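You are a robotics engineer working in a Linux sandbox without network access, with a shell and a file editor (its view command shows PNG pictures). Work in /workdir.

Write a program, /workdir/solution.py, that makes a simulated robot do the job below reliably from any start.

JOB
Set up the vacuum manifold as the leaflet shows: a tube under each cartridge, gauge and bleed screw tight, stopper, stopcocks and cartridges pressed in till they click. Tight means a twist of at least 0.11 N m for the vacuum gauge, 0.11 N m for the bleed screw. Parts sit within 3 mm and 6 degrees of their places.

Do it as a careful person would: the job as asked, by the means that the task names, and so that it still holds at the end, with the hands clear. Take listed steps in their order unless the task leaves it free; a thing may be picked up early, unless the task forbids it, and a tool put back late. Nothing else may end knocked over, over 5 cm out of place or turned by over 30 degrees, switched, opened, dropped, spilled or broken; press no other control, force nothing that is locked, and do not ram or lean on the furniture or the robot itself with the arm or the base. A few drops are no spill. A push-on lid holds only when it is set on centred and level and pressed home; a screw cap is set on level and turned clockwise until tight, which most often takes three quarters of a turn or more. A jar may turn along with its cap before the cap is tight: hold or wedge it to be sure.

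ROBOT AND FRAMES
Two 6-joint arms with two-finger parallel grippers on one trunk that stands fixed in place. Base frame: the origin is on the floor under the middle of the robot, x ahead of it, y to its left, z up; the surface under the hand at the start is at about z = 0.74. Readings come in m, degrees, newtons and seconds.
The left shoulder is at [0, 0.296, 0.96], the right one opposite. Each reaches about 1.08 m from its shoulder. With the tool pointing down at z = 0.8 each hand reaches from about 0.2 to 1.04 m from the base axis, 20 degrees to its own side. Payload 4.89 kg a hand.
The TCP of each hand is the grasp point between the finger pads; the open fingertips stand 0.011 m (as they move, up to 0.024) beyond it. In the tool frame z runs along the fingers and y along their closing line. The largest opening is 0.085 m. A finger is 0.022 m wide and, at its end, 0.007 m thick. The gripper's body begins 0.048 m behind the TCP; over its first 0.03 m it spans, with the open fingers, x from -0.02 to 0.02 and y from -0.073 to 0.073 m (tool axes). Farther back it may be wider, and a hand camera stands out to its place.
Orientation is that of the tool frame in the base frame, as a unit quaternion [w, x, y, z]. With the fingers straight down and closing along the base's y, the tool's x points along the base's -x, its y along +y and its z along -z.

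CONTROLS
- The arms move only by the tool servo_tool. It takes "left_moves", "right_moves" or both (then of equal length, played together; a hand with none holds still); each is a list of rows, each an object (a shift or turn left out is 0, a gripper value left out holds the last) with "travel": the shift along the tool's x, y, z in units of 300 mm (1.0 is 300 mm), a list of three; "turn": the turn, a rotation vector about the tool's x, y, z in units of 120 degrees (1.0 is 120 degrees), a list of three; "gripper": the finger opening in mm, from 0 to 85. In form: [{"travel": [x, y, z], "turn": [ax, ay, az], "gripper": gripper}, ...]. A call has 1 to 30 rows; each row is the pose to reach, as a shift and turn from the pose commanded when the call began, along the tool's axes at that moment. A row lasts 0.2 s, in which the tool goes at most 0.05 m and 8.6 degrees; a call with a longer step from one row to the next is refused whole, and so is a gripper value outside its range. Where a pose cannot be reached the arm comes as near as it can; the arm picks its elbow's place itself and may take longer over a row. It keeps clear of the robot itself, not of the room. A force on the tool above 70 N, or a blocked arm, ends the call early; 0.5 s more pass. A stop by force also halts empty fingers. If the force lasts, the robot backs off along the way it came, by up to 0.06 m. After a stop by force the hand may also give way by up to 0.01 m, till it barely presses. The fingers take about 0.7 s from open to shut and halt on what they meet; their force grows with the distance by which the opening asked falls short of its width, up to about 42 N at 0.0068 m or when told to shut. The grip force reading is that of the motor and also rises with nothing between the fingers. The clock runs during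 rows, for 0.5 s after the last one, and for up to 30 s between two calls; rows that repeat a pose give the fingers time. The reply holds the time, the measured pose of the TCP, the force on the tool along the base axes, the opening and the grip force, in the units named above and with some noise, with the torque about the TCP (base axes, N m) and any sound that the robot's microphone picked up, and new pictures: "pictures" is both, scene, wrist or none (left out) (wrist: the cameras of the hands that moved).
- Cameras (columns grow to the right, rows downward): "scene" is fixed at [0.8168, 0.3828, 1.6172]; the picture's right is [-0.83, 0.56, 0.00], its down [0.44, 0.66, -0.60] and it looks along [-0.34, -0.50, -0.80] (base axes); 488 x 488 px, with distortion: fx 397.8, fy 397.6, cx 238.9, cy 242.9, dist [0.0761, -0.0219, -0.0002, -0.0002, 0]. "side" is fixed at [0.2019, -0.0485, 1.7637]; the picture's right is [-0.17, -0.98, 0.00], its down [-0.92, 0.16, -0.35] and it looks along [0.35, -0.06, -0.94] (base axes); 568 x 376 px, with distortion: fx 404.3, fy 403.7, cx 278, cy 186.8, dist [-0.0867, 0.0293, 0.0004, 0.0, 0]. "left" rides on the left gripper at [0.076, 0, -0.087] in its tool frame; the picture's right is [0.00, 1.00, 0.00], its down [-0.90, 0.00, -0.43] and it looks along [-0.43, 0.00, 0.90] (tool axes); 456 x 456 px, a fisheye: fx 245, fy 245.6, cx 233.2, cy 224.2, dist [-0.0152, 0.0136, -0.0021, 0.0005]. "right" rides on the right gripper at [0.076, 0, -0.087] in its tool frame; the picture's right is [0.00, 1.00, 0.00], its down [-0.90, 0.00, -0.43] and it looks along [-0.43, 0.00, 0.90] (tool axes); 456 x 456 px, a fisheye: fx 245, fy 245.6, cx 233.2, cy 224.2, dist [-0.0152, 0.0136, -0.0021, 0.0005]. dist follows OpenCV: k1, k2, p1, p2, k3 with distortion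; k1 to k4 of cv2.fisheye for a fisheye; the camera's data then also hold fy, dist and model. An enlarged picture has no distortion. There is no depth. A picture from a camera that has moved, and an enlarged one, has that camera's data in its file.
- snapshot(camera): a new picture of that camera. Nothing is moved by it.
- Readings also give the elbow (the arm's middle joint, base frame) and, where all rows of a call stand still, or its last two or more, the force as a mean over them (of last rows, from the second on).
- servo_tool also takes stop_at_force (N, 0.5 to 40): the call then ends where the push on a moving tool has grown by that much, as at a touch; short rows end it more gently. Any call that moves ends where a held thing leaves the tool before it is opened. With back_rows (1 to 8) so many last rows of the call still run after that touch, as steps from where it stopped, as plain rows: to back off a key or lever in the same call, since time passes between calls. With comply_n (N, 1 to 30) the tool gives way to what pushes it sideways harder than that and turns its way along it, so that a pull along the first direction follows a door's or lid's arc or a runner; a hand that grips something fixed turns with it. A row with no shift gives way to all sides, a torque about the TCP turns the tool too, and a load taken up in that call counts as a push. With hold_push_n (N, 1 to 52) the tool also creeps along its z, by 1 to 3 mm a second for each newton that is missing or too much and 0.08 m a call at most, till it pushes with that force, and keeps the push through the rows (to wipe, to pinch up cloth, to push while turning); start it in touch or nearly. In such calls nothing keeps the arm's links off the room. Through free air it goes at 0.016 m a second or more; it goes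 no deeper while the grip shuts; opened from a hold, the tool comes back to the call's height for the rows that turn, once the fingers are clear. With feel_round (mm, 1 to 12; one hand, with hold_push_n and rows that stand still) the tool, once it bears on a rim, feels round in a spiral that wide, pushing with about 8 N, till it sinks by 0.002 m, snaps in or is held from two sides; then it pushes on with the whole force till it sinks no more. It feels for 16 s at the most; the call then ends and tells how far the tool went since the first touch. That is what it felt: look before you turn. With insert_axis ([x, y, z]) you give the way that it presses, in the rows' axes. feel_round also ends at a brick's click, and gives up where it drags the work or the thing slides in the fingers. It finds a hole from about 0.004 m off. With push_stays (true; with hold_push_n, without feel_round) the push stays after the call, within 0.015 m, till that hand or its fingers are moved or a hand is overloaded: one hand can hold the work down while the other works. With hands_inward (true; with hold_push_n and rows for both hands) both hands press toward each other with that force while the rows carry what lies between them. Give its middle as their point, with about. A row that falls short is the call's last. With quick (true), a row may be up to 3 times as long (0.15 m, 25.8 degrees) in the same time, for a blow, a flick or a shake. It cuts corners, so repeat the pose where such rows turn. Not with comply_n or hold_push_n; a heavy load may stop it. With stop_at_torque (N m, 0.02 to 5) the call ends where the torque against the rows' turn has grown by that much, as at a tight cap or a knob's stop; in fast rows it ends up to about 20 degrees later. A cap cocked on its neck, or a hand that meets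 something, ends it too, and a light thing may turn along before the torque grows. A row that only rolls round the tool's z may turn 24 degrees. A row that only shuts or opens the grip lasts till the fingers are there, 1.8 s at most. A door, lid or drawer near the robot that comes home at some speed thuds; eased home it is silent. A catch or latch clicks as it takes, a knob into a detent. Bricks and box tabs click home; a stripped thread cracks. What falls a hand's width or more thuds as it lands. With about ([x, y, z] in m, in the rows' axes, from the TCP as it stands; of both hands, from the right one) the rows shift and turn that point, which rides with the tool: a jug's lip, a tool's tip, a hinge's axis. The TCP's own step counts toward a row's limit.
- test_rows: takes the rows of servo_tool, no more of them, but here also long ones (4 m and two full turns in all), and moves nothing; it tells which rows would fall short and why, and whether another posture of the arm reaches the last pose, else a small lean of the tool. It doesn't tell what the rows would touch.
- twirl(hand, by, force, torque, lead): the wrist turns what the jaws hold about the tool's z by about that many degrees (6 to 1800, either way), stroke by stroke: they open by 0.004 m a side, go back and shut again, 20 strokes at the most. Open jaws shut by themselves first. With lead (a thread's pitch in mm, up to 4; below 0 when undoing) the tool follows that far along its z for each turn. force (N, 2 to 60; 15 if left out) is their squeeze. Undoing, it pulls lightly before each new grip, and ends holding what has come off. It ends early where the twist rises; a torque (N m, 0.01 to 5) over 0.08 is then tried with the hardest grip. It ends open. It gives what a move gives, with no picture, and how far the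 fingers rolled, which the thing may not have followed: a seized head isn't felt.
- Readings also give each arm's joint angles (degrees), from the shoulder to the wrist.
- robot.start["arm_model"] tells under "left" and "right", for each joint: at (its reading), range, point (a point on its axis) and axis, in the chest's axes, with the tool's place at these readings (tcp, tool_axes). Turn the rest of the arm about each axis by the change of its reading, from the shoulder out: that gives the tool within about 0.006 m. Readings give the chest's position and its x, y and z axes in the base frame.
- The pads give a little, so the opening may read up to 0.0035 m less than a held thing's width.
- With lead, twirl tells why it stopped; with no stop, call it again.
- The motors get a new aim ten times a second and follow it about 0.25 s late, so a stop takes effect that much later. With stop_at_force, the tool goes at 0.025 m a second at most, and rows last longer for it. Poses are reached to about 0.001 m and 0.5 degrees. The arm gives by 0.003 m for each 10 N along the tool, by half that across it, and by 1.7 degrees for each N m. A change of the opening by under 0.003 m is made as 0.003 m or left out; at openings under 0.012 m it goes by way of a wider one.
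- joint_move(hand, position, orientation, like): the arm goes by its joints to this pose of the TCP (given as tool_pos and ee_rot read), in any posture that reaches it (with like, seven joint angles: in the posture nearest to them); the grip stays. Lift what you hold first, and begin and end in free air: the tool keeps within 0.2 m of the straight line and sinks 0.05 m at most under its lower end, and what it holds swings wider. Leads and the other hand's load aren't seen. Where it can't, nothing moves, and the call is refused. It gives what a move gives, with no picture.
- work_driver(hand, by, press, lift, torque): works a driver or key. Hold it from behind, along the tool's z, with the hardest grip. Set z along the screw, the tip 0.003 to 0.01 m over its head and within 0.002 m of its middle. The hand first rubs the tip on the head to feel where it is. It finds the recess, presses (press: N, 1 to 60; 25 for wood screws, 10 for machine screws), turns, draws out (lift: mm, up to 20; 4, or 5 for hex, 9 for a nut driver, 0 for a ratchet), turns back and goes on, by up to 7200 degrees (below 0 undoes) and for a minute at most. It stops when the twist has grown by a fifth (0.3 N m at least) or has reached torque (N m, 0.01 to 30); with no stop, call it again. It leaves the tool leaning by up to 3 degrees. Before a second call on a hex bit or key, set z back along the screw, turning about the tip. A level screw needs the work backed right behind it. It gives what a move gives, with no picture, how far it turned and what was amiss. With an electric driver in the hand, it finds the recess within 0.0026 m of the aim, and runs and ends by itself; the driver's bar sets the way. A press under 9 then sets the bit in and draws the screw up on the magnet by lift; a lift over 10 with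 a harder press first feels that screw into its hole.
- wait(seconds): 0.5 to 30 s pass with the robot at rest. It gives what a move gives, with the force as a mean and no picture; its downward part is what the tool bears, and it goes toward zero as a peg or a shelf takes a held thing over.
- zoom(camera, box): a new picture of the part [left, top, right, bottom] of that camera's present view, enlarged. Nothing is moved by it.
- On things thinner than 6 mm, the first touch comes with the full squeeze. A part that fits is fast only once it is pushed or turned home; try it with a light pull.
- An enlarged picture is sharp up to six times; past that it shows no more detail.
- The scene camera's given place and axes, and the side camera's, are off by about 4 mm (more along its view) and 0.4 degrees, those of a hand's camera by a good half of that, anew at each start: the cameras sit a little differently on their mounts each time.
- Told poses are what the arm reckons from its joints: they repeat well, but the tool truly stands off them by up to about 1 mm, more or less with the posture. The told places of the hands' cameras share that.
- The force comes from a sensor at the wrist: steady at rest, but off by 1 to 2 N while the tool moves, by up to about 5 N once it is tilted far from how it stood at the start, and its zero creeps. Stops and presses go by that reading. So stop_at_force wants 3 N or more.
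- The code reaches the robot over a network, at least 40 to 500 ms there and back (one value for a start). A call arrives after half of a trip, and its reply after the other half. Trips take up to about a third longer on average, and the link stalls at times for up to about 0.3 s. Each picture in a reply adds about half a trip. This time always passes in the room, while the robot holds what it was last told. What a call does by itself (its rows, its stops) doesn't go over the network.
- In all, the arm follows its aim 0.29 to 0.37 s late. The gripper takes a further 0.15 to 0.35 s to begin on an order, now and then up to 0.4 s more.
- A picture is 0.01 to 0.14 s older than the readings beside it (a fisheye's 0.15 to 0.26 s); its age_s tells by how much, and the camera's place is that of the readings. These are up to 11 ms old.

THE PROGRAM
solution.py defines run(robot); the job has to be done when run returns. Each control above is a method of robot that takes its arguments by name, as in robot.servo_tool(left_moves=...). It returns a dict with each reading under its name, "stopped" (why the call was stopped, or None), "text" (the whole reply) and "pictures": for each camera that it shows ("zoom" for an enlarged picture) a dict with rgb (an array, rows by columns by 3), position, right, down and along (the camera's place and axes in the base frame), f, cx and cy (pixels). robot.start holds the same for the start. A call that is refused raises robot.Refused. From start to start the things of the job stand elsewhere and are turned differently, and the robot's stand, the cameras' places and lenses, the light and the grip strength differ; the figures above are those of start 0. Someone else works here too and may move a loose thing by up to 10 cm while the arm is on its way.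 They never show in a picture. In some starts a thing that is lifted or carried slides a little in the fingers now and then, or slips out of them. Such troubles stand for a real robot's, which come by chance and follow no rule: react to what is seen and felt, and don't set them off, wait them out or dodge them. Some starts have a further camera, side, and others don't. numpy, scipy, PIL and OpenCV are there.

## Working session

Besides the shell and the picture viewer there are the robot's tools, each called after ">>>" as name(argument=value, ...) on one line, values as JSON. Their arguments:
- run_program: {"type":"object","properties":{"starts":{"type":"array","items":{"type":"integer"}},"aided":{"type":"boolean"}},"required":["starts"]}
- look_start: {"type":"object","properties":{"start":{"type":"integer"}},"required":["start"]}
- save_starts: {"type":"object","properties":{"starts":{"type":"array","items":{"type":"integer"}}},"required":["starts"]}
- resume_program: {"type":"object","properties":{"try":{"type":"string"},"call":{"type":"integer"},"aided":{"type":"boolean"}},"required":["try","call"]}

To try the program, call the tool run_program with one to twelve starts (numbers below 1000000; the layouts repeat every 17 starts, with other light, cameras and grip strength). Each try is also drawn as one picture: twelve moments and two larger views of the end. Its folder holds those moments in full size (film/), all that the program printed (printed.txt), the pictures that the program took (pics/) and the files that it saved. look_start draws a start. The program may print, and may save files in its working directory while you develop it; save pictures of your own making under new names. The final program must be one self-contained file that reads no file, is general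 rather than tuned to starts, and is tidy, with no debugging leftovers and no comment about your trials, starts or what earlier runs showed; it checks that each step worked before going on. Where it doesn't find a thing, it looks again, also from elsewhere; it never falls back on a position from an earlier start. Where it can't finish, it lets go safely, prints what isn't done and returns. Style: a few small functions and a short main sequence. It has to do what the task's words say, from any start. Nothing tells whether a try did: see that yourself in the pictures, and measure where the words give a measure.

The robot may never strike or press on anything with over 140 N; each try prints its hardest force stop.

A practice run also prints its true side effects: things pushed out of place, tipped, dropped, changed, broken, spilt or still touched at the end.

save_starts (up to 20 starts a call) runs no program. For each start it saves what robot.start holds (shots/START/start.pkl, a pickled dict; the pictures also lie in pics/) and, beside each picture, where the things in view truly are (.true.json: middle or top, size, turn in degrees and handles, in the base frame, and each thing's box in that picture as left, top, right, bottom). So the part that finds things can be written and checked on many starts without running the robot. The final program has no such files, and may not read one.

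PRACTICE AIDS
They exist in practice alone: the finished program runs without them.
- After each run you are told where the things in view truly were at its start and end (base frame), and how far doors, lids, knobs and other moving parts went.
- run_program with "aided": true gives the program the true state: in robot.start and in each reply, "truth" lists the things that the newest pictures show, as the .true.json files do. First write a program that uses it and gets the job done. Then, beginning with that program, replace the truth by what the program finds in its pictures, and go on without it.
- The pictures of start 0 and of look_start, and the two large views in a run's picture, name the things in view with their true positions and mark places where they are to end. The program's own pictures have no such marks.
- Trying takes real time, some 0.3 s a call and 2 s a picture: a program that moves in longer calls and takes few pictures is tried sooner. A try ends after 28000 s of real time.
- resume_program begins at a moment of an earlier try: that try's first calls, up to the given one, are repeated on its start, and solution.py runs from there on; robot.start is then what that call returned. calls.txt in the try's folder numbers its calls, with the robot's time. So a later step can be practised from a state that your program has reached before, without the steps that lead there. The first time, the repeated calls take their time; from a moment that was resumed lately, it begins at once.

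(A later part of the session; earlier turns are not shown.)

```bash
cd /workdir && cat src/h_work.py
```

```text
# ---------------------------------------------------------------- measuring from close by

def glance(hand, thing, frame):
    width = thing.length + 50 if isinstance(thing, Part) else 150
    return [hand.look(spot(frame, *point), width) for point in thing.glances]


def look_twice(hand, thing, frame, solids):
    """Pictures of a thing from where the hand is and, for a small part, from beside that too."""
    views = glance(hand, thing, frame)
    for aside in ((0, 50), (0, -50), (0, 30), (0, -30), (-40, 0), (30, 0)) if isinstance(thing, Part) else ():
        second = hand.aim @ shift(*aside, -15)
        if hand.arm_fits(second, solids) and gripper_room(second, hand.gap, solids) > 8:
            hand.line(second)
            return views + glance(hand, thing, frame)
    return views


def along_row(frame):
    """A large thing's pose and those one hole further either way, in which it looks much the same."""
    return [frame @ shift(x) for x in (0, -28, 28)]


def guesses(view, thing, frame):
    """Yields lists of poses to fit a loose thing from, the likely ones first; each has a slack and a bonus."""
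    if isinstance(thing, Fixture):
        yield [(guess, UPRIGHT, 0.05) for guess in along_row(frame)] + [(frame, ANY_WAY, 0)] * bool(tilt_of(frame) > 0.1)
    elif thing in TUBES and tilt_of(frame) < 10:
        yield [(frame, (3, 3, 1, 1, 1, 0), 0)]
    else:
        lowest = lowest_of(thing, frame)
        _, fresh = sight_part(view, thing, view.on_level(view.project(middle_of(thing, frame)), lowest)[0])
        fresh = frame if fresh is None else fresh
        yield [(guess, *leeway) for guess in (frame, fresh) for leeway in ((ANY_WAY, 0), (UPRIGHT, 0.03))]
        pixel, level = view.project(middle_of(thing, fresh)), TABLE if lowest < TABLE + 8 else lowest
        resting = [spin @ shift(*-thing.middle) for spin, at_rest in attitudes(thing) if at_rest]
        yield [(shift(z=STEM[2]) @ frame, ANY_WAY, 0)] + [
            (shift(*view.on_level(pixel, level - lowest_of(thing, rest))[0]) @ rest, RESTING, 0)
            for rest in resting]


def credit(views, thing, frame, score, hiders):
    """The score of a fit, lessened where it puts a fitting mostly out of sight or into the table."""
    if thing not in FITTINGS:
        return score
    seen = np.concatenate([view.sees(apply(frame, thing.edges(view, frame)[:, :3]), hiders) for view in views])
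    return score * min(1, seen.mean() / 0.7) - 0.04 * max(0, TABLE - 1.2 - lowest_of(thing, frame))


def measure(bench, hand, thing):
    """Measures a loose thing from close by. If it is not there, it is forgotten."""
    views = look_twice(hand, thing, bench.at[thing], bench.solids())
    hiders = bench.hiders(other for other in (PLATE, STAND, RACK, LID) if isinstance(thing, Part))
    fits = []
    for tries in guesses(views[0], thing, bench.at[thing]):
        for guess, slack, bonus in tries:
            frame, score = fit(views, thing, guess, slack, hiders=hiders, axes=shift(*middle_of(thing, guess)))
            fits.append((frame, credit(views, thing, frame, score, hiders), bonus))
        frame, score, _ = max(fits, key=lambda item: item[1] + item[2])
        if score > thing.sure + 0.07:
            break
    note('measure', thing.name, float(score), len(fits), brief(frame), 'was', brief(bench.at[thing]))  # DEV
    show(views, thing, frame)  # DEV
    if score < thing.sure:
        bench.forget(thing, max(0.05, 0.3 - 0.6 * score))
        raise Trouble(f"the {thing.name} is not where it was")
    bench.at[thing] = frame


def fit_held(views, hand, slack, hiders=(), lead=0.07):
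    """Fits what a hand holds, which may have slid, spun or swung about the pads. Gives the score.

    The slack counts along the closing line, across that and along the thing's z. A pose beyond
    the slack needs a score that is better by the lead.
    """
    thing, frame = hand.thing, hand.tool @ hand.held
    pivot = spot(hand.tool, z=fingertip(hand.gap) - 8)
    if isinstance(thing, Part):
        pivot = spot(frame, z=np.clip(spot(inv(frame), *pivot)[2], 4, thing.length - 4))
    axes = frame_along(frame[:3, 2], hand.tool[:3, 1], pivot)
    fits = [fit(views, thing, frame, slack, (2.5, 1.5, 0.8, 0.5), hiders, axes)]
    for swing, slide, spin in itertools.product(range(-36, 37, 12), (0, -4, 4, -9), (0, -18, 18) if thing in STOPCOCKS else (0,)):
        moved = axes @ turn(X, swing) @ flat(0, 0, slide, spin)
        rival, score = fit(views, thing, moved @ inv(axes) @ frame, np.maximum(slack, (0, 0, 4, 12, 1, 1)), hiders=hiders, axes=moved)
        fits.append((rival, score - lead - 0.002 * angle_between(rival, frame)))
    best, score = max(fits, key=lambda item: item[1])
    note('held' if hand is views[0].hand else 'offered', thing.name, float(fits[0][1]), float(score), delta(axes, frame, best), 'gap', float(hand.gap))  # DEV
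    show(views, thing, best)  # DEV
    if score > 0.33:
        hand.held = inv(hand.tool) @ best
        if tilt_of(inv(frame) @ best) > 9:
            raise Trouble(f"the {thing.name} has swung in the fingers")
    return score


def measure_carrier(bench, hand, carrier):
    """Measures the tank, rack or lid from where the hand is, and finds it anew if it has been moved."""
    frame = bench.at[carrier]
    views = glance(hand, carrier, frame)
    hiders = placed(hand.load, hand.tool) + bench.hiders(thing for thing in bench.seated if isinstance(thing, Part))
    (frame, score), *rivals = (fit(views, carrier, guess, (9, 9, 0.7, 0, 0, 20), (6, 4, 2.5, 1.5, 0.8, 0.5), hiders)
                               for guess in along_row(frame))
    note('carrier', carrier.name, float(score), brief(frame), delta(frame, bench.at[carrier], frame), 'rivals', *(float(r[1]) for r in rivals))  # DEV
    show(views, carrier, frame)  # DEV
    if score < max(carrier.sure, *(rival - 0.05 for _, rival in rivals)):
        find_fixtures(bench, [LID if carrier is LID else TANK], frame[:3, 3], near=True)
        raise Trouble(f"the {carrier.name} is not where it was")
    bench.update(carrier, frame)


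# ---------------------------------------------------------------- taking, passing and laying down

def approach(bench, hand, hover, grasp):
    """Takes a hand to where a grasp sets out. If it does not get there, the grasp counts as missed."""
    try:
        bench.go(hand, hover, grasp.opening + 10)
    except Trouble:
        bench.misses.append(hover @ shift(z=HOVER))
        raise


def close_on(bench, hand, thing, frame, grasp):
    """Brings the open fingers round a thing and shuts them."""
    goal = frame @ grasp.pose
    hand.line(goal @ shift(z=-HOVER), gap=grasp.opening)
    hand.line(goal @ shift(z=-8), step=5, rest=0, stop_at_force=8)
    if apart(hand.tool, goal) < 11:
        hand.line(goal, step=2, stop_at_force=6)
    if apart(hand.tool, goal) < 2.5 and max(grasp.width - 4, 0.3) < hand.grip(0) < grasp.width + 2.5:
        hand.thing, hand.grasp, hand.held, hand.tries = thing, grasp, inv(hand.tool) @ frame, 0
        return
    bench.misses.append(goal)
    hand.grip(grasp.opening)
    hand.line(goal @ shift(z=-HOVER))
    raise Trouble(f"the fingers did not close on the {thing.name}")


def let_go(hand):
    hand.thing = None
    hand.grip(hand.grasp.opening)
    hand.line(hand.aim @ shift(z=-65), step=14)


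def push(bench, part, hand, tool, move):
    """Shoves a part along the table with the shut fingertips, and finds it again."""
    bench.go(hand, tool @ shift(z=-HOVER), 0)
    if not hand.line(tool, step=3, stop_at_force=5)["stopped"]:
        hand.line(shift(*move * 1.1) @ tool, step=4, stop_at_force=7)
    bench.lost[part] = shift(*(hand.tool - tool)[:2, 3]) @ bench.at.pop(part)
    hand.line(hand.aim @ shift(z=-HOVER), step=10)
    bench.misses.clear()
    find(bench, part)


def take(bench, thing):
    """Finds a thing, measures it from where the fingers set out and grips it. Gives the hand.

    If a part is hemmed in, a loose neighbour is taken in its stead; failing that, it is pushed free.
    """
    if thing not in bench.at or thing in FITTINGS and bench.misses_near(thing):
        find(bench, thing)
    looker = looked = None
    for count in range(8):
        hand, grasp = choose_grasp(bench, thing)
        hemmed_in = (not hand or bench.misses_near(thing) > 2) and looker and isinstance(thing, Part)
        if hemmed_in and (neighbour := choose_neighbour(bench, thing)):
            thing, looker = neighbour, None
        elif hemmed_in and (plan := choose_push(bench, thing)):
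            push(bench, thing, *plan)
            looker = None
        elif not hand:
            looker = bench.face(middle_of(thing, bench.at[thing]), -Z, 170 if isinstance(thing, Part) else 230)
            if not looker:
                bench.forget(thing, 0.2)
                break
            looked = looker.tool
            measure(bench, looker, thing)
        else:
            hover = bench.at[thing] @ grasp.pose @ shift(z=-HOVER)
            there = hand is looker and apart(hover, looked) < 15 and angle_between(hover, looked) < 20
            if not there:
                approach(bench, hand, hover, grasp)
            if there or hand is looker and count > 3:
                close_on(bench, hand, thing, bench.at[thing], grasp)
                del bench.at[thing]
                bench.in_stand = [tube for tube in bench.in_stand if tube is not thing]
                return hand
            measure(bench, hand, thing)
            looker, looked = hand, hover
    raise Trouble(f"no grasp reaches the {thing.name}")


def lift(hand):
    hand.line(shift(z=45 if hand.thing in TUBES else 14) @ hand.aim, step=6, rest=0)
    hand.line(hand.aim @ shift(z=-HOVER), step=15)


def hand_over(bench, giver):
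    """Passes a part to the other hand, which takes it from its top end. Gives that hand."""
    part, taker = giver.thing, giver.other
    plan = meeting(bench, giver, part, giver.held, giver.grasp.width, 0.1)
    if not plan:
        set_down(bench, giver)
        raise Trouble(f"the {part.name} can't be passed as it is held")
    grasp, frame = plan
    if apart(giver.tool @ giver.held, frame) > 3:
        bench.go(giver, frame @ inv(giver.held))
    taker.travel(frame @ grasp.pose @ shift(z=-max(HOVER, part.length - 15)), bench.solids(), grasp.opening + 10)
    fingers = placed(gripper(round(giver.gap)), giver.tool)
    views = look_twice(taker, part, frame, bench.solids() + fingers)
    if fit_held(views, giver, (3, 3, 3, 2.5, 0.8, 12 * bool(part.fin)), fingers) < part.sure - 0.08:
        raise Trouble(f"the {part.name} is not seen in the other hand")
    close_on(bench, taker, part, giver.tool @ giver.held, grasp)
    let_go(giver)
    return taker


def set_down(bench, hand):
    """Lays what the hand holds on a free part of the table, if it can be where both hands reach well."""
    thing, solids = hand.thing, bench.solids()
    now, points = hand.tool @ hand.held, skin(thing.solids)
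    lying = isinstance(thing, Part) and abs(now[2, 2]) < 0.9
    axis = now[:3, 2] * (1, 1, 0) if lying else Z * (1 if isinstance(thing, Fixture) else now[2, 2])
    level = frame_along(axis, now[:3, 0]) @ shift(*-thing.middle)
    level = shift(z=TABLE - lowest_of(thing, level)) @ level
    places = [bench.at[PLATE][:3, 3] * (1, 1, 0) + (x, y, 0) for x in range(-250, 150, 40) for y in range(0, 500, 40)]
    places.sort(key=lambda place: abs(place[1] + 40) + abs(place[0] - 470) / 2)
    for margin, place, yaw in itertools.product((45, 20, 8), places, (0, 45, -45, 90, -90, 135, -135)):
        frame = shift(*place) @ turn(Z, yaw) @ level
        goal = frame @ inv(hand.held)
        if (clearance(apply(frame, points), solids[1:]) > margin and hand.arm_fits(goal, solids)
                and gripper_room(goal, hand.grasp.opening, solids[1:]) > margin / 2):
            bench.go(hand, shift(z=40) @ goal)
            hand.line(shift(z=-3) @ goal, step=2, stop_at_force=4)
            bench.at[thing] = frame
            return let_go(hand)
    raise Trouble(f"there is no room to lay the {thing.name} down")


# ---------------------------------------------------------------- seating

PROBES = [(0, 0), (2, 0), (-2, 0), (0, 2), (0, -2), (2, 2), (-2, -2), (2, -2), (-2, 2)]


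def carry_to_seat(bench, hand):
    """Carries a thing over its seat and measures both. Gives the tool's pose with the thing seated."""
    thing, carrier, up = hand.thing, hand.thing.seat.carrier, shift(z=hand.thing.seat.rise)
    goal = placement(bench, hand, thing, hand.held, hand.grasp.opening)
    if goal is None:
        set_down(bench, hand)
        raise Trouble(f"the {thing.name} can't be seated as it is held")
    yaw = inv(bench.seat_of(thing)) @ goal @ hand.held
    if carrier is TANK:
        eye = spot(inv(bench.at[TANK]) @ up @ goal @ CAMERA)
        bench.go(hand, shift(*bench.at[TANK][:3, 1] * ((-76 if thing is RACK else -160) - eye[1]) + 15 * Z) @ up @ goal)
        measure_carrier(bench, hand, carrier)
        hand.line(up @ bench.seat_of(thing) @ yaw @ inv(hand.held))
    else:
        bench.go(hand, up @ goal)
        measure_carrier(bench, hand, carrier)
    slack = (0.3, 0.2 if isinstance(thing, Part) else 1, 3, 0.3, 0.5, 10 if thing in STOPCOCKS else 0.5)
    fit_held(glance(hand, thing, hand.tool @ hand.held), hand, slack, lead=0.2 if thing is STOPPER else 0.08)
    goal = bench.seat_of(thing) @ yaw @ inv(hand.held)
    hand.line(shift(z=-7) @ up @ goal)
    return goal


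def nearest_seat(bench, thing, frame):
    seats = [bench.seat_of(thing) @ turn(Z, yaw) for yaw in thing.seat.yaws]
    seat = min(seats, key=lambda seat: angle_between(seat, frame))
    return seat @ turn(Z, yaw_of(inv(seat) @ frame)) if thing.seat.yaws is ROUND else seat


def goal_in_place(bench, hand):
    """The tool's pose with its part seated if that already stands in its hole, else None."""
    frame = hand.tool @ hand.held
    seat = nearest_seat(bench, hand.thing, frame)
    aside, above = norm((frame - seat)[:2, 3]), (frame - seat)[2, 3]
    if isinstance(hand.thing, Part) and aside < 5 and abs(above) < (14 if hand.thing in SCREWS else 7) and tilt_of(frame) < 10:
        return shift(*(frame - seat)[:2, 3]) @ seat @ inv(hand.held)
    return None


def height_over(hand, goal):
    return hand.tool[2, 3] - goal[2, 3]


def touch(hand, goal, force=5):
    """Lowers what a hand holds toward the goal till it touches. Gives its height over the goal."""
    if height_over(hand, goal) > 30:
        hand.line(shift(z=8) @ goal, step=5, rest=0, stop_at_force=6)
    if height_over(hand, goal) < 30:
        hand.line(shift(z=-5) @ goal, step=1.5, stop_at_force=force)
    note('touch', hand.thing and hand.thing.name, float(height_over(hand, goal)))  # DEV
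    return height_over(hand, goal)


def give_up(hand, goal):
    hand.line(shift(z=hand.thing.seat.rise - height_over(hand, goal)) @ hand.tool, step=8)
    raise Trouble(f"the {hand.thing.name} caught on its way in")


def probe(bench, hand, goal, enters):
    """Tries whether a thing enters at the goal; where it meets a rim, it tries beside. Gives the goal as found."""
    axes = bench.at[hand.thing.seat.carrier][:3, :2]
    for count, aside in enumerate(PROBES):
        tried = shift(*axes @ aside) @ goal
        if count:
            over = shift(z=height_over(hand, goal) + 4) @ tried
            hand.servo([shift(z=4) @ hand.tool] * 3 + [over] * 3)
        if enters(hand, tried):
            return tried
    return give_up(hand, goal)


def drops_in(hand, goal):
    return touch(hand, goal) < 4.5


def sinks_in(hand, goal):
    """Whether a stem finds its hole at the goal, where it sinks under a push."""
    height = touch(hand, goal, 6)
    if height < 12:
        hand.press(18)
        note('pressed', hand.thing.name, 18, float(height_over(hand, goal)), "snap" in hand.heard)  # DEV
    return "snap" in hand.heard or height_over(hand, goal) < max(4, min(height - 1.5, 6.5))


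def feel_in(hand, goal, enough):
    """Lowers a stem or thread into the lid; if that stays over this height, it feels round. Gives its height."""
    if enough < touch(hand, goal) < 13:
        hand.press(10, feel_round=4)
        note('felt', hand.thing.name, float(height_over(hand, goal)), delta(goal, goal, hand.tool))  # DEV
    return height_over(hand, goal)


def nose_in(bench, hand, goal):
    """Feeds the rack through the tank's mouth: the far end first, swung from side to side till it is in."""
    near = spot(inv(hand.held))[0]
    side = np.sign(near)

    def dipped(height, back=0, swing=0):
        return (goal @ hand.held @ shift(near + side * back, 0, RIM - 9 + height) @ turn(Z, swing) @ turn(Y, -3.5 * side)
                @ shift(-near) @ inv(hand.held))

    hand.line(dipped(20, 3.5), rest=1)
    hand.servo([dipped(max(20 - 1.5 * row, 5), 3.5, 1.2 * np.sin(row * np.pi / 5)) for row in range(1, 31)])
    hand.line(dipped(5))
    goal = probe(bench, hand, dipped(-10), drops_in) @ inv(dipped(-10)) @ goal
    hand.line(shift(z=RIM - 32) @ goal, step=3, rest=1)
    return goal


def release(bench, hand, goal):
    bench.at[hand.thing] = goal @ hand.held
    let_go(hand)


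def check_seated(bench, hand, thing):
    """Looks how a thing sits after the hand has let it go."""
    views = glance(hand, thing, bench.at[thing])
    slack = (4, 4, 2, 2, 2, 4) if isinstance(thing, Fixture) else (1, 1, 1, 0.5, 0.5, 10)
    frame, score = fit(views, thing, bench.at[thing], slack)
    seat = nearest_seat(bench, thing, frame)
    note('seated', thing.name, float(score), delta(seat, seat, frame))  # DEV
    show(views, thing, frame)  # DEV
    bench.at[thing] = frame
    askew = angle_between(frame, seat) > 3 or thing is LID and tilt_of(frame) > 0.9
    if score < thing.sure - 0.1 or apart(frame, seat) > 7 or askew:
        raise Trouble(f"the {thing.name} does not sit right")


def set_in(bench, hand, goal):
    """Stands a tube in its hole."""
    release(bench, hand, probe(bench, hand, goal, drops_in))


def lay_in(bench, hand, goal):
    """Lays the rack into the tank or the lid onto it, and presses it down."""
    thing = hand.thing
    goal = probe(bench, hand, nose_in(bench, hand, goal) if thing is RACK else goal, drops_in)
    hand.press(20 if thing is LID else 8)
    release(bench, hand, goal)
    check_seated(bench, hand, thing)
    frame = bench.at[thing]
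    bench.at[thing] = flat(*frame[:3, 3], yaw_of(frame) + 180 * (frame[:3, 0] @ bench.at[TANK][:3, 0] < 0))


def screw_in(bench, hand, goal):
    """Sets a thread into its boss and turns it till it is tight."""
    part = hand.thing
    if feel_in(hand, goal, 7.8) > 11:
        give_up(hand, goal)
    bench.at[part], hand.thing = hand.tool @ hand.held, None
    if tilt_of(hand.tool) < 175:
        hand.grip(hand.grasp.opening)
        hand.line(upright_over(part, bench.at[part], hand.tool), step=5, stop_at_force=6)
    replies = (hand.call("twirl", hand=hand.name, by=1440, force=25, torque=TIGHT, lead=1.5) for _ in range(4))
    ending = next((reply["stopped"] for reply in replies if reply["stopped"]), "")
    note('twirled', part.name, ending[:50], float(height_over(hand, goal)))  # DEV
    let_go(hand)
    if "rose to the torque" not in ending:
        raise Trouble(f"the {part.name} is not tight")
    bench.at[part] = bench.seat_of(part)
    check_seated(bench, hand, part)


def press_top(hand, part, frame):
    """Presses a part that stands in its hole down with the shut fingertips."""
    home = frame_along(-Z, hand.tool[:3, 0], spot(frame, z=part.length + fingertip(0)))
    hand.line(shift(z=16) @ home, gap=0)
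    height = touch(hand, home)
    if -4 < height < 8:
        hand.press(35)
        height = height_over(hand, home)
    note('pressed top', part.name, float(height), "snap" in hand.heard)  # DEV
    hand.line(shift(z=50) @ home, step=10)
    if not -4 < height < 2:
        raise Trouble(f"the {part.name} did not click")


def click_in(bench, hand, goal):
    """Feeds a stem into its port and presses till it clicks: by the grip or, if that slides, on its top."""
    part, hand.heard = hand.thing, ""
    if part in CARTRIDGES:
        goal = probe(bench, hand, goal, sinks_in)
    elif feel_in(hand, goal, 4) > 4:
        give_up(hand, goal)
    for force in (18, 26):
        if "snap" not in hand.heard:
            hand.press(force)
            note('pressed', part.name, force, float(height_over(hand, goal)), "snap" in hand.heard)  # DEV
    release(bench, hand, goal)
    if "snap" not in hand.heard or "pop" in hand.heard:
        press_top(hand, part, bench.at[part])
    check_seated(bench, hand, part)


def install(bench, thing, fasten):
    """Gets one thing from wherever it is into its seat, or to where it can be taken better."""
    hand, goal = next((hand for hand in bench.hands if hand.thing), None), None
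    if not hand:
        hand = take(bench, thing)
        goal = goal_in_place(bench, hand) if hand.thing is thing else None
        if goal is None:
            lift(hand)
        else:
            hand.line(shift(z=height_over(hand, goal)) @ goal)
    hand.tries += 1
    if goal is None:
        if hand.thing is not thing or hand.grasp.use == "shift" or hand.tries > 3:
            set_down(bench, hand)
            return
        hand = hand_over(bench, hand) if hand.grasp.use == "pass" else hand
        goal = carry_to_seat(bench, hand)
    fasten(bench, hand, goal)
    bench.seated.append(thing)
    if isinstance(thing, Part):
        bench.at[thing] = bench.seat_of(thing)
```

```bash
cd /workdir && cat src/z_main.py
```

```text
# ---------------------------------------------------------------- the job

STEPS = [(RACK, lay_in), *((tube, set_in) for tube in TUBES), (LID, lay_in), *((screw, screw_in) for screw in SCREWS),
         *((part, click_in) for part in (STOPPER, *STOPCOCKS, *CARTRIDGES))]
ATTEMPTS = 14


def do_step(bench, thing, fasten):
    if thing in bench.seated: return  # DEV
    checkpoint(bench, thing)  # DEV
    for _ in range(ATTEMPTS):
        try:
            install(bench, thing, fasten)
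        except Trouble as trouble:
            print(f"{thing.name}: {trouble}")
            note('TROUBLE', trouble)  # DEV
        if thing in bench.seated:
            return
    if thing in FITTINGS and not any(hand.thing for hand in bench.hands): return  # DEV
    raise Trouble(f"the {thing.name} could not be put in")


def withdraw(bench, hand):
    """Lays down what a hand still holds and takes it away."""
    try:
        if hand.thing:
            set_down(bench, hand)
        bench.park(hand)
    except Trouble as trouble:
        print(trouble)


def run(robot):
    bench = Bench(robot)
    try:
        calibrate(bench)
        find_everything(bench)
        for thing, fasten in STEPS:
            do_step(bench, thing, fasten)
    except Trouble as trouble:
        print("Stopped:", trouble)
    for hand in bench.hands:
        withdraw(bench, hand)
    print("Not done:", ", ".join(thing.name for thing, _ in STEPS if thing not in bench.seated) or "nothing")
```

```bash
cd /workdir && grep -l "the tube . slipped" runs/0[23]*/log.txt | head -30; grep -h -o "TROUBLE the [a-z 0-9]* slipped" runs/02[6-9]*/log.txt runs/03*/log.txt | sed 's/red \|yellow \|green \|blue \|purple //; s/tube ./tube/' | sort | uniq -c; ls runs | grep -c "^02[6-9]\|^03"; S=1 ./lg 032_start70 "===== tube 1" 30 260
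```

```text
runs/028_start18/log.txt
runs/030_start25/log.txt
runs/032_start70/log.txt
      4 TROUBLE the bleed screw slipped
      6 TROUBLE the cartridge slipped
      3 TROUBLE the gauge slipped
      2 TROUBLE the lid slipped
     12 TROUBLE the stopcock slipped
      1 TROUBLE the stopper slipped
      5 TROUBLE the tube slipped
53
## ===== tube 1 call 161 t 353.40
## plan tube 1 left seat w 16 less 0 room 22.31 (599.5 177.4 823.2 180.0 180.0)
162 357.8s r n14 -> (400.4 -339.5 1200.2 179.9 179.7) gap 26.0 F[ 0.7 0.1 -0.8] 
163 361.2s l n13 -> (599.3 178.1 867.5 -179.8 179.9) gap 38.0 F[0.2 0.4 0.5] 
165 363.1s l n5 -> (599.4 228.3 881.8 -179.8 179.9) gap 38.0 F[ 0.1 -0.1 0. ] 
## measure tube 1 0.65 1 (600.3 177.4 744.3 -0.0 0.5) was (599.5 177.4 744.0 -0.0 0.0)
## plan tube 1 left seat w 16 less 0 room 21.93 (599.7 177.6 823.5 180.0 179.5)
167 365.5s l n5 -> (599.3 178.6 868.3 -179.8 179.5) gap 28.0 F[0.5 0.5 0.2] 
168 367.8s l n8 saf=8 -> (600.1 178.3 830.9 -179.8 179.5) gap 28.0 F[-0.4 0.1 0.7] 
169 369.7s l n6 saf=6 -> (600.0 178.2 823.3 -179.8 179.5) gap 28.0 F[0. 0. 1.] 
170 371.4s l n2 -> (600.1 178.2 823.4 179.7 179.5) gap 16.0 F[-0.4 0. 1.1] 
171 373.7s l n8 -> (599.8 178.2 868.4 179.7 179.5) gap 16.0 F[ 0.6 0.2 -0.4] 
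172 375.6s l n6 -> (599.5 178.1 913.0 179.7 179.5) gap 16.0 F[-0.5 0.3 -0.1] 
173 379.4s l n16 -> (662.9 -14.4 931.0 -93.9 179.9) gap 0.0 F[-0.2 0.3 -0.1] STOP 14 (left hand): the held thing left the tool; heard: thud | STOP 14 (left hand): the held thing left the tool; 
## TROUBLE the tube 1 slipped from the fingers
## plan tube 1 left seat w 16 less 0 room 4.96 (664.0 -23.2 833.6 -93.6 179.9)
174 381.4s l n4 -> (663.4 -23.1 878.2 -93.5 179.9) gap 38.0 F[ 0.4 -0.5 1.2] 
176 383.3s l n5 -> (613.7 -20.0 893.9 -93.5 179.9) gap 38.0 F[0.6 0.2 0.1] 
## measure tube 1 0.19 1 (664.8 -22.4 753.9 86.5 0.7) was (664.1 -23.2 754.4 86.4 0.1)
## TROUBLE the tube 1 is not where it was
178 385.3s l n5 -> (663.8 47.0 948.2 -90.1 176.1) gap 84.8 F[-0.2 -0.5 -0.1] 
## sight bleed screw 0.88 (540.1 -145.1 739.9 -0.0 0.1)
## sight purple cartridge 0.73 (499.4 -180.6 747.1 141.1 87.4)
## sight yellow cartridge 0.67 (467.1 -239.8 750.3 43.5 79.3)
## sight tube 1 0.47 (472.6 -181.0 743.4 44.0 48.2)
## sight tube 1 0.36 (843.5 -223.2 755.8 136.1 50.2)
180 394.4s l n7 -> (783.5 25.1 1047.3 -90.1 176.1) gap 84.8 F[-0.1 -0.2 0.2] 
## sight bleed screw 0.87 (540.9 -145.1 739.9 0.0 0.1)
## sight red stopcock 0.83 (895.2 -151.4 746.7 -29.8 90.0)
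## sight green cartridge 0.75 (954.7 -64.4 746.5 -159.0 87.1)
```

```bash
cd /workdir && cat src/e_find.py src/f_bench.py
```

```text
# ---------------------------------------------------------------- finding things in a picture

LOOSE, RESTING = (3, 3, 2.5, 12, 12, 15), (5, 5, 1, 0.5, 0.5, 15)


def middle_of(thing, frame):
    return spot(frame, *thing.middle)


def lowest_of(thing, frame):
    return apply(frame, skin(thing.solids))[:, 2].min()


def sight_fixture(view, fixture, level):
    """The score and pose of a large thing that stands on this level, if it is wholly in view."""
    def shown(frame):
        return view.shows(apply(frame, fixture.marks[:, :3])).mean()

    centre, middle = shift(*fixture.marks[:, :3].mean(0)), view.on_level(view.middle, level)[0]
    guesses = search(view, fixture, [flat(*middle, yaw) for yaw in range(0, 360, 4)])[:3]
    guesses += [guesses[0] @ centre @ turn(Z, 180) @ inv(centre)] + [guesses[0] @ shift(x) for x in (-38, -28, 28, 38)]
    best = 0, guesses[0]
    for guess in guesses:
        if shown(guess) > 0.6:
            frame, score = fit([view], fixture, guess, ON_LEVEL, (5, 4, 2.5))
            frame, score = fit([view], fixture, frame, UPRIGHT, (2.5, 1.5, 1))
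            frame = flat(*view.on_level(view.project(frame[:3, 3]), level)[0], yaw_of(frame))
            best = max(best, (score, frame), key=lambda item: item[0])
    return best if shown(best[1]) > 0.9 else (0, None)


def sight_fallen(view, fixture, dropped):
    """The score and pose of a large thing that fell from this pose and may lie askew on something."""
    x, y, _ = middle_of(fixture, dropped)
    frames = [flat(x, y, TABLE + fixture.middle[2] + height, yaw_of(dropped) + yaw) @ turn(Y, pitch)
              @ shift(*-fixture.middle) for height in (50, 0, 25, 75, 100) for yaw in range(-48, 49, 4)
              for pitch in range(-20, 21, 10)]
    fits = []
    for guess, roll in itertools.product(search(view, fixture, frames, 2)[:8], (0, 15, -15, 30, -30, 45, -45)):
        axes = guess @ shift(*fixture.middle) @ turn(X, roll)
        fits.append(fit([view], fixture, axes @ shift(*-fixture.middle), ANY_WAY, (7, 5, 4, 3, 2, 1.5, 1), axes=axes))
    frame, score = max(fits, key=lambda item: item[1])
    return score, frame


def blobs(view, paint, solids):
    """The points where patches of this paint lie on the solids."""
    least_width, least_area, most_area = (9, 350, 3600) if paint == "white" else (3, 25, 4000)
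    _, labels = cv2.connectedComponents(np.uint8(view.paints[paint] > 0.55))
    depth = cv2.distanceTransform(np.uint8(labels > 0), cv2.DIST_L2, 3)
    points = []
    for label in np.unique(labels[depth > 1.5]):
        patch = labels == label
        point = view.hit(np.argwhere(patch).mean(0)[::-1], solids)
        pixel = norm(point - view.eye) / view.focal
        if 2 * depth[patch].max() * pixel > least_width and least_area < patch.sum() * pixel ** 2 < most_area:
            points.append(point)
    return points


def dark_spots(view, solids, known):
    """The points of the solids that look black beside the known things, the darkest first."""
    size = 4 * view.focal / view.distance
    dark = cv2.GaussianBlur(view.paints["black"] * view.beside(known), (0, 0), size)
    peaks = np.argwhere((dark == ndimage.maximum_filter(dark, int(5 * size))) & (dark > 0.35))
    return [view.hit(peak[::-1], solids) for peak in sorted(peaks, key=lambda peak: -dark[tuple(peak)])[:40]]


@functools.cache
def attitudes(part):
    """The ways a part may stand, lie or lean, and whether each is one of rest on the table."""
    finned = bool(part.fin)
    ways = [(turn(Z, yaw) @ turn(Y, tilt), True) for tilt in (0, 180) for yaw in range(0, 360, 30 if finned else 360)]
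    ways += [(turn(Z, yaw) @ turn(Y, part.lie) @ turn(Z, roll), True)
             for yaw in range(0, 360, 10) for roll in ((70, -70) if finned else (0,))]
    return ways + [(turn(Z, yaw) @ turn(Y, tilt) @ turn(Z, roll), False) for tilt in (25, 50, 72, 102, 125)
                   for yaw in range(0, 360, 15) for roll in ((90, 180, -90) if finned else (0,))]


def paint_template(outlines, paints, wanted):
    """A filter that answers with 1 to a part that shows just these outlines, and its top left corner."""
    corner = np.floor(np.vstack(outlines).min(0)).astype(int) - 3
    labels = np.zeros((np.vstack(outlines).max(0) - corner + 4).astype(int)[::-1], np.uint8)
    for outline, paint in zip(outlines, paints):
        hull = cv2.convexHull(np.int32((outline - corner) * 8))
        cv2.fillConvexPoly(labels, hull, wanted.index(paint) + 1 if paint in wanted else 0, shift=3)
    layers, total = [], 1e-9
    for index, paint in enumerate(wanted, 1):
        inside = np.float32(labels == index)
        ring = cv2.dilate(inside, np.ones((3, 3), np.uint8), iterations=2) - inside
        weight = np.sqrt(inside.sum()) * (0.6 if paint == "white" else 1)
        layers.append(weight * (inside / (inside.sum() + 1e-6) - 0.7 * ring / (ring.sum() + 1e-6)))
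        total += weight
    return np.float32(np.dstack(layers) / max(total, 8)), corner


def best_guess(view, part, guesses):
    """Fits a part from the best few guesses that differ. Gives the best score and pose."""
    guesses.sort(key=lambda guess: -guess[0])
    found = []
    for match, middle, spin, at_rest in guesses:
        if match < max(0.3, guesses[0][0] - 0.15) or len(found) == 5:
            break
        if all(spin[:3, 2] @ other[:3, 2] < 0.9 or part.fin and spin[:3, 0] @ other[:3, 0] < 0.5 or at_rest > rested
               for _, _, other, rested in found):
            frame, score = fit([view], part, shift(*middle) @ spin @ shift(*-part.middle), RESTING if at_rest else LOOSE,
                               (3, 2, 1.2, 0.8), axes=shift(*middle))
            found.append(((match + score + 0.04 * at_rest) / 2, frame, spin, at_rest))
    return max(found, key=lambda item: item[0], default=(0, None))[:2]


def poses_at(view, part, point):
    """Yields a part's attitudes with its middle in line with a point that it rests near."""
    shell = skin(part.solids) - part.middle
    for spin, at_rest in attitudes(part):
        in_hole = STEM[2] * (spin[2, 2] > 0.99 and point[2] > TABLE + 8)
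        yield view.on_level(view.project(point), point[2] - in_hole - apply(spin, shell)[:, 2].min())[0], spin, at_rest


class Cutout:
    """A square of a picture round a point, as seen square on, in cells of a given size."""

    def __init__(self, view, point, reach, cell):
        self.view, self.half, self.zoom = view, int(reach / cell), norm(point - view.eye) / cell
        self.frame = frame_along(point - view.eye, view.frame[:3, 0], view.eye)
        self.grid = self.points(np.indices((2 * self.half,) * 2).T)

    def points(self, cells):
        return apply(self.frame, np.insert(cells - self.half + 0.0, 2, self.zoom, axis=-1))

    def cells(self, points):
        local = (points - self.view.eye) @ self.frame[:3, :3]
        return local[:, :2] / local[:, 2:] * self.zoom + self.half

    def of(self, image):
        cut = self.view.sample(cv2.GaussianBlur(image, (0, 0), 0.4 * self.view.focal / self.zoom), self.grid)
        return (cut.T * self.view.shows(self.grid, 0).T).T

    def match(self, maps, template, corner, height):
        """How well a template matches at best, and where the point then is at this height."""
        if max(template.shape) > len(maps):
            return 0, None
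        _, score, _, place = cv2.minMaxLoc(cv2.matchTemplate(maps, template, cv2.TM_CCORR))
        return score, self.view.on_level(self.view.project(self.points(place - corner[None] + self.half)), height)[0]


def sight_by_paint(view, part, point):
    """The score and pose of a small part that rests near this point."""
    wanted = sorted(set(part.paints) & set(view.paints))
    cutout = Cutout(view, point, 0.8 * part.length + 27, 1.25)
    maps = cutout.of(np.dstack([view.paints[paint] for paint in wanted]))
    guesses = []
    for middle, spin, at_rest in poses_at(view, part, point):
        shells = [middle + apply(spin, solid.points - part.middle) for solid in part.solids]
        order = np.argsort([-norm(shell.mean(0) - view.eye) for shell in shells])
        template, corner = paint_template([cutout.cells(shells[i]) for i in order], [part.paints[i] for i in order], wanted)
        match, middle = cutout.match(maps, template, corner, middle[2])
        guesses.append((match + 0.04 * at_rest, middle, spin, at_rest))
    return best_guess(view, part, guesses)


def sight_by_edges(view, part, point):
    """The score and pose of a black part near this point. Its sharp edges tell it from a shadow."""
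    cutout = Cutout(view, point, 35, 0.36)
    grey = np.log(cutout.of(view.rgb) + 25)
    fine = cv2.GaussianBlur(grey, (0, 0), 0.7) - cv2.GaussianBlur(grey, (0, 0), 3)
    field = ((np.gradient(fine, axis=1) + 1j * np.gradient(fine, axis=0)) ** 2).mean(2)
    field *= (cutout.of(view.beside(view.hand_solids)) > 0.99) / (np.abs(field) + 0.006 ** 2)
    dark = cutout.of(np.minimum(3 * view.paints["black"], 1) - 2 * sum(view.paints[hue] for hue in HUES))
    maps = cv2.GaussianBlur(np.float32(np.dstack([field.real, field.imag, dark])), (0, 0), 1)
    guesses = []
    for middle, spin, at_rest in poses_at(view, part, point):
        if at_rest:
            frame = shift(*middle) @ spin @ shift(*-part.middle)
            edges = part.edges(view, frame)
            starts, ends = (cutout.cells(apply(frame, edges[:, :3] + step * edges[:, 3:6])) for step in (0, 0.1))
            inside, corner = paint_template([cutout.cells(apply(frame, solid.points)) for solid in part.solids],
                                            part.paints, ["black"])
            lines = np.zeros(inside.shape[:2], np.complex64)
            np.add.at(lines, tuple(np.rint(starts - corner).astype(int).T[::-1]), -(unit(ends - starts) @ (1, 1j)) ** 2 / len(edges))
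            template = np.dstack([lines.real, lines.imag, 0.35 * np.maximum(inside, 0)])
            match, middle = cutout.match(maps, template, corner, middle[2])
            guesses.append((match - 0.05 * abs(spin[2, 2]), middle, spin, at_rest))
    return best_guess(view, part, guesses)


def sight_part(view, part, point):
    return (sight_by_edges if part is STOPPER else sight_by_paint)(view, part, point)
# ---------------------------------------------------------------- the bench


class Bench:
    """The two hands and what is known of the things round them.

    at holds the poses of the things that are found and not in a hand, lost the last poses of those
    that are missing. doubts are places where a part seemed to be but was not, and misses are the
    tool's poses in grasps that failed.
    """

    def __init__(self, robot):
        self.at, self.lost, self.seated, self.doubts, self.misses = {}, {}, [], [], []
        self.in_stand = list(TUBES)
        self.room = [box((200, 1500), (-900, 900), (0, 950))]
        self.hands = left, right = Hand(robot, "left", self.lost), Hand(robot, "right", self.lost)
        left.other, right.other = right, left

    def solids(self, without=None, level=TABLE):
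        things = [placed(thing.solids, frame) for thing, frame in self.at.items() if thing is not without]
        return [box((100, 1500), (-900, 1500), (0, level)), *self.room, *itertools.chain(*things)]

    def hiders(self, things):
        return [solid for thing in things if thing in self.at for solid in placed(thing.opaque, self.at[thing])]

    def fixed(self):
        """The solids that are not to be pushed."""
        return self.room + self.hiders(thing for thing in self.at if thing not in FITTINGS)

    def seat_of(self, thing):
        return self.at[thing.seat.carrier] @ thing.seat.pose

    def update(self, thing, frame):
        """Notes a thing's pose. What is assembled moves as one, and the stand carries its tubes."""
        group = [TANK, *self.seated]
        if thing in group and thing in self.at:
            change = frame @ inv(self.at[thing])
            self.at.update({member: change @ self.at[member] for member in group})
        if thing is STAND:
            self.at.update({tube: frame @ shift(x, 0, 4) for tube, x in zip(self.in_stand[::-1], TUBE_SEATS[::-1])})
        self.at[thing] = frame

    def forget(self, thing, doubt):
        self.lost[thing] = self.at.pop(thing)
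        self.doubts.append((thing, middle_of(thing, self.lost[thing]), doubt))

    def misses_near(self, thing):
        return sum(norm(miss[:3, 3] - middle_of(thing, self.at[thing])) < 60 for miss in self.misses)

    def park(self, hand):
        if apart(hand.tool, hand.park) > 5:
            hand.travel(hand.park, self.solids())

    def go(self, hand, goal, gap=None):
        """Takes a hand to the goal, with the other one out of the way."""
        self.park(hand.other)
        hand.travel(goal, self.solids(), gap)

    def face(self, point, direction, distance):
        """Takes a hand's camera to where it sees a point from about this direction. Gives that hand, if any."""
        options = []
        for hand, spin, lean in itertools.product(self.hands, range(-150, 181, 30), (0, 0.25, 0.55)):
            along = unit(np.add(direction, lean * unit((point - hand.chain.base) * (1, 1, 0))))
            tool = (frame_along(along, -X, point) @ turn(Z, spin) @ shift(z=-distance) @ turn(Y, 4)
                    @ shift(*-CAMERA[:3, 3]))
            options.append((effort(hand, tool) + 120 * lean + 200 * bool(hand.thing), hand, tool))
        near = {hand: self.solids() + hand.other.body(hand.other.park) for hand in self.hands}
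        for _, hand, tool in sorted(options, key=lambda option: option[0]):
            if hand.arm_fits(tool, near[hand]) and hand.room_along([hand.chain.joints(tool)], near[hand], 85) > 20:
                self.go(hand, tool, None if hand.thing else 85)
                return hand
        return None

    def survey(self, focus, near=False):
        """Yields pictures of the table: from above, nearest to the focus first, then from the sides."""
        middle = self.at[PLATE][:3, 3] if PLATE in self.at else np.array([730, -330, TABLE])
        rows = (-90, 110, 310, 500) if PLATE in self.at else (0, 200)
        shots = [(focus, -Z, 300, 370)] * near
        for columns, direction in (((-150, 100), -Z), ((-300, -30, 230), (0.2, 0.3, -1)), ((-150, 100), (0.4, -0.3, -1))):
            places = sorted((middle + (x, y, 0) for x in columns for y in rows), key=lambda place: norm(place - focus))
            shots += [(place, direction, 400, 470) for place in places]
        for place, direction, distance, width in shots:
            hand = self.face(place, direction, distance)
            if hand:
                yield hand.look(place, width)


def effort(hand, tool):
    """A cost for how far a pose is from the hand's present one and from its own side."""
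    return 0.15 * angle_between(hand.tool, tool) + 0.03 * apart(hand.tool, tool) + 0.05 * apart(hand.park, tool)


def below(point):
    return np.array([point[0], point[1], TABLE])


def calibrate(bench):
    """Finds how each camera sits on its mount from the look of its own finger pads."""
    for hand in bench.hands:
        hand.travel(hand.park, bench.solids(), gap=50)
        hand.stay(3)
        view = hand.look(spot(hand.tool, z=5), 80)
        view.hand_solids = []
        frame, score = max((fit([view], Pads(), hand.tool @ shift(*guess), (9, 9, 9, 0, 0, 0), (4, 3, 2, 1.2, 0.8, 0.5, 0.4))
                            for guess in itertools.product((0, -4, 4), (0, -4, 4), (0, -6, 6))), key=lambda item: item[1])
        if score > 0.45:
            hand.eye = spot(inv(frame), *view.eye)
        note('mount', hand.eye, float(score))  # DEV


def find_fixtures(bench, wanted, focus, near=False):
    """Looks over the table until all these large things are found."""
    wanted = list(wanted)
    for count, view in enumerate(bench.survey(focus, near)):
        for fixture in list(wanted):
            model = tube_stand(len(bench.in_stand)) if fixture is STAND else fixture
            score, frame = sight_fixture(view, model, bench.at[fixture][2, 3] if fixture in bench.seated else TABLE)
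            if score < model.sure + 0.15 and fixture in bench.lost and count < 5:
                score, frame = max((score, frame), sight_fallen(view, model, bench.lost[fixture]), key=lambda s: s[0])
            note('sight', fixture.name, float(score), frame is not None and brief(frame))  # DEV
            if score > model.sure:
                wanted.remove(fixture)
                bench.update(fixture, frame)
        if not wanted:
            return
    raise Trouble(f"the {wanted[0].name} was not found")


def leads(bench, view, parts):
    """Yields which part a patch in a picture may be, with a picture of it and a point that it rests near."""
    fixed = [thing for thing in bench.at if thing not in parts]
    ground = [box((0, 2000), (-2000, 2000), (0, TABLE)), *bench.room, *bench.hiders(fixed)]
    known = bench.hiders(thing for thing in fixed if isinstance(thing, Part))
    known += [solid for fixture, marks in LOOKALIKES.items() if fixture in bench.at for solid in placed(marks, bench.at[fixture])]

    def likely(point, height):
        return not (WORKTOP.distance(point - bench.at[PLATE][:3, 3]) > 0 or clearance([point], known) < 3
                    or clearance([point], bench.room) < 3 and point[2] > TABLE + height
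                    or view.covered(point[None], view.hand_solids)[0])

    for paint in (*HUES, "white"):
        suspects = [part for part in parts if paint in part.paints and (paint != "white" or part in (GAUGE, *TUBES))]
        for point in blobs(view, paint, ground) if suspects else ():
            yield from ((part, view, point) for part in suspects if likely(point, 40 if paint in HUES else 12))
    if STOPPER in parts:
        for point in [point for point in dark_spots(view, ground, known) if likely(point, 12)][:4]:
            yield STOPPER, view.hand.look(point, 70), point


def sightings(bench, view, parts):
    """The small parts that a picture seems to show, each as score, part and pose."""
    found, taken = [], []
    for part, picture, point in leads(bench, view, parts):
        score, frame = sight_part(picture, part, point)
        if score > 0:
            score -= sum(doubt for other, place, doubt in bench.doubts
                         if other is part and norm(middle_of(part, frame) - place) < 12)
            found.append((score - 0.25 * (1 + unit(point - view.eye)[2]), part, frame))
    for score, part, frame in sorted(found, key=lambda item: -item[0]):
        if clearance([middle_of(part, frame)], taken) > 5:
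            taken += placed(part.solids, frame)
            note('  sight', part.name, float(score), brief(frame))  # DEV
            yield score, part, frame


def find_parts(bench, wanted, focus, near=False):
    """Looks over the table until these small parts are surely found, or for a while if the first one is."""
    held = [hand.thing for hand in bench.hands]
    parts = [part for part in dict.fromkeys([*wanted, *FITTINGS]) if part not in bench.seated + held]
    best = {part: 0.66 if part in bench.at else 0.52 for part in parts}
    for count, view in enumerate(bench.survey(focus, near), 1):
        sought = [part for part in parts if part is not STOPPER or part in wanted and best[part] <= 0.66]
        for score, part, frame in list(sightings(bench, view, sought)):
            if score > best[part]:
                best[part], bench.at[part] = score, frame
        if all(best[part] >= 0.66 for part in wanted) or count >= 6 and wanted[0] in bench.at:
            return
    raise Trouble(f"the {wanted[0].name} was not found")


def find(bench, thing):
    """Finds a thing that is missing. A part that fell right over a hole is looked for in that first."""
    last = bench.at.get(thing, bench.lost.get(thing, bench.at[PLATE]))
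    if isinstance(thing, Fixture):
        return find_fixtures(bench, [thing], below(middle_of(thing, last)), near=True)
    if thing in bench.in_stand:
        return find_fixtures(bench, [STAND], bench.at[STAND][:3, 3], near=True)
    holes = [bench.seat_of(thing)] + [bench.at[STAND] @ shift(x, 0, 4) for x in TUBE_SEATS if thing in TUBES]
    for hole in holes:
        if norm((last - hole)[:2, 3]) < 10 and last[2, 3] > hole[2, 3] + 1:
            bench.at[thing] = pose(last[:3, :3], hole[:3, 3])
            return None
    return find_parts(bench, [thing], below(middle_of(thing, last)), near=last is not bench.at[PLATE])


def find_everything(bench):
    find_fixtures(bench, [PLATE], np.array([830, -400, TABLE]))
    bench.room = surroundings(bench.at[PLATE])
    find_fixtures(bench, [PLATE], bench.at[PLATE][:3, 3], near=True)
    plate = bench.at[PLATE]
    bench.room = surroundings(plate)
    find_fixtures(bench, [TANK, RACK, LID, STAND], plate[:3, 3] + (0, 330, 0))
    find_fixtures(bench, [STAND], bench.at[STAND][:3, 3], near=True)
    find_parts(bench, FITTINGS, plate[:3, 3])
```

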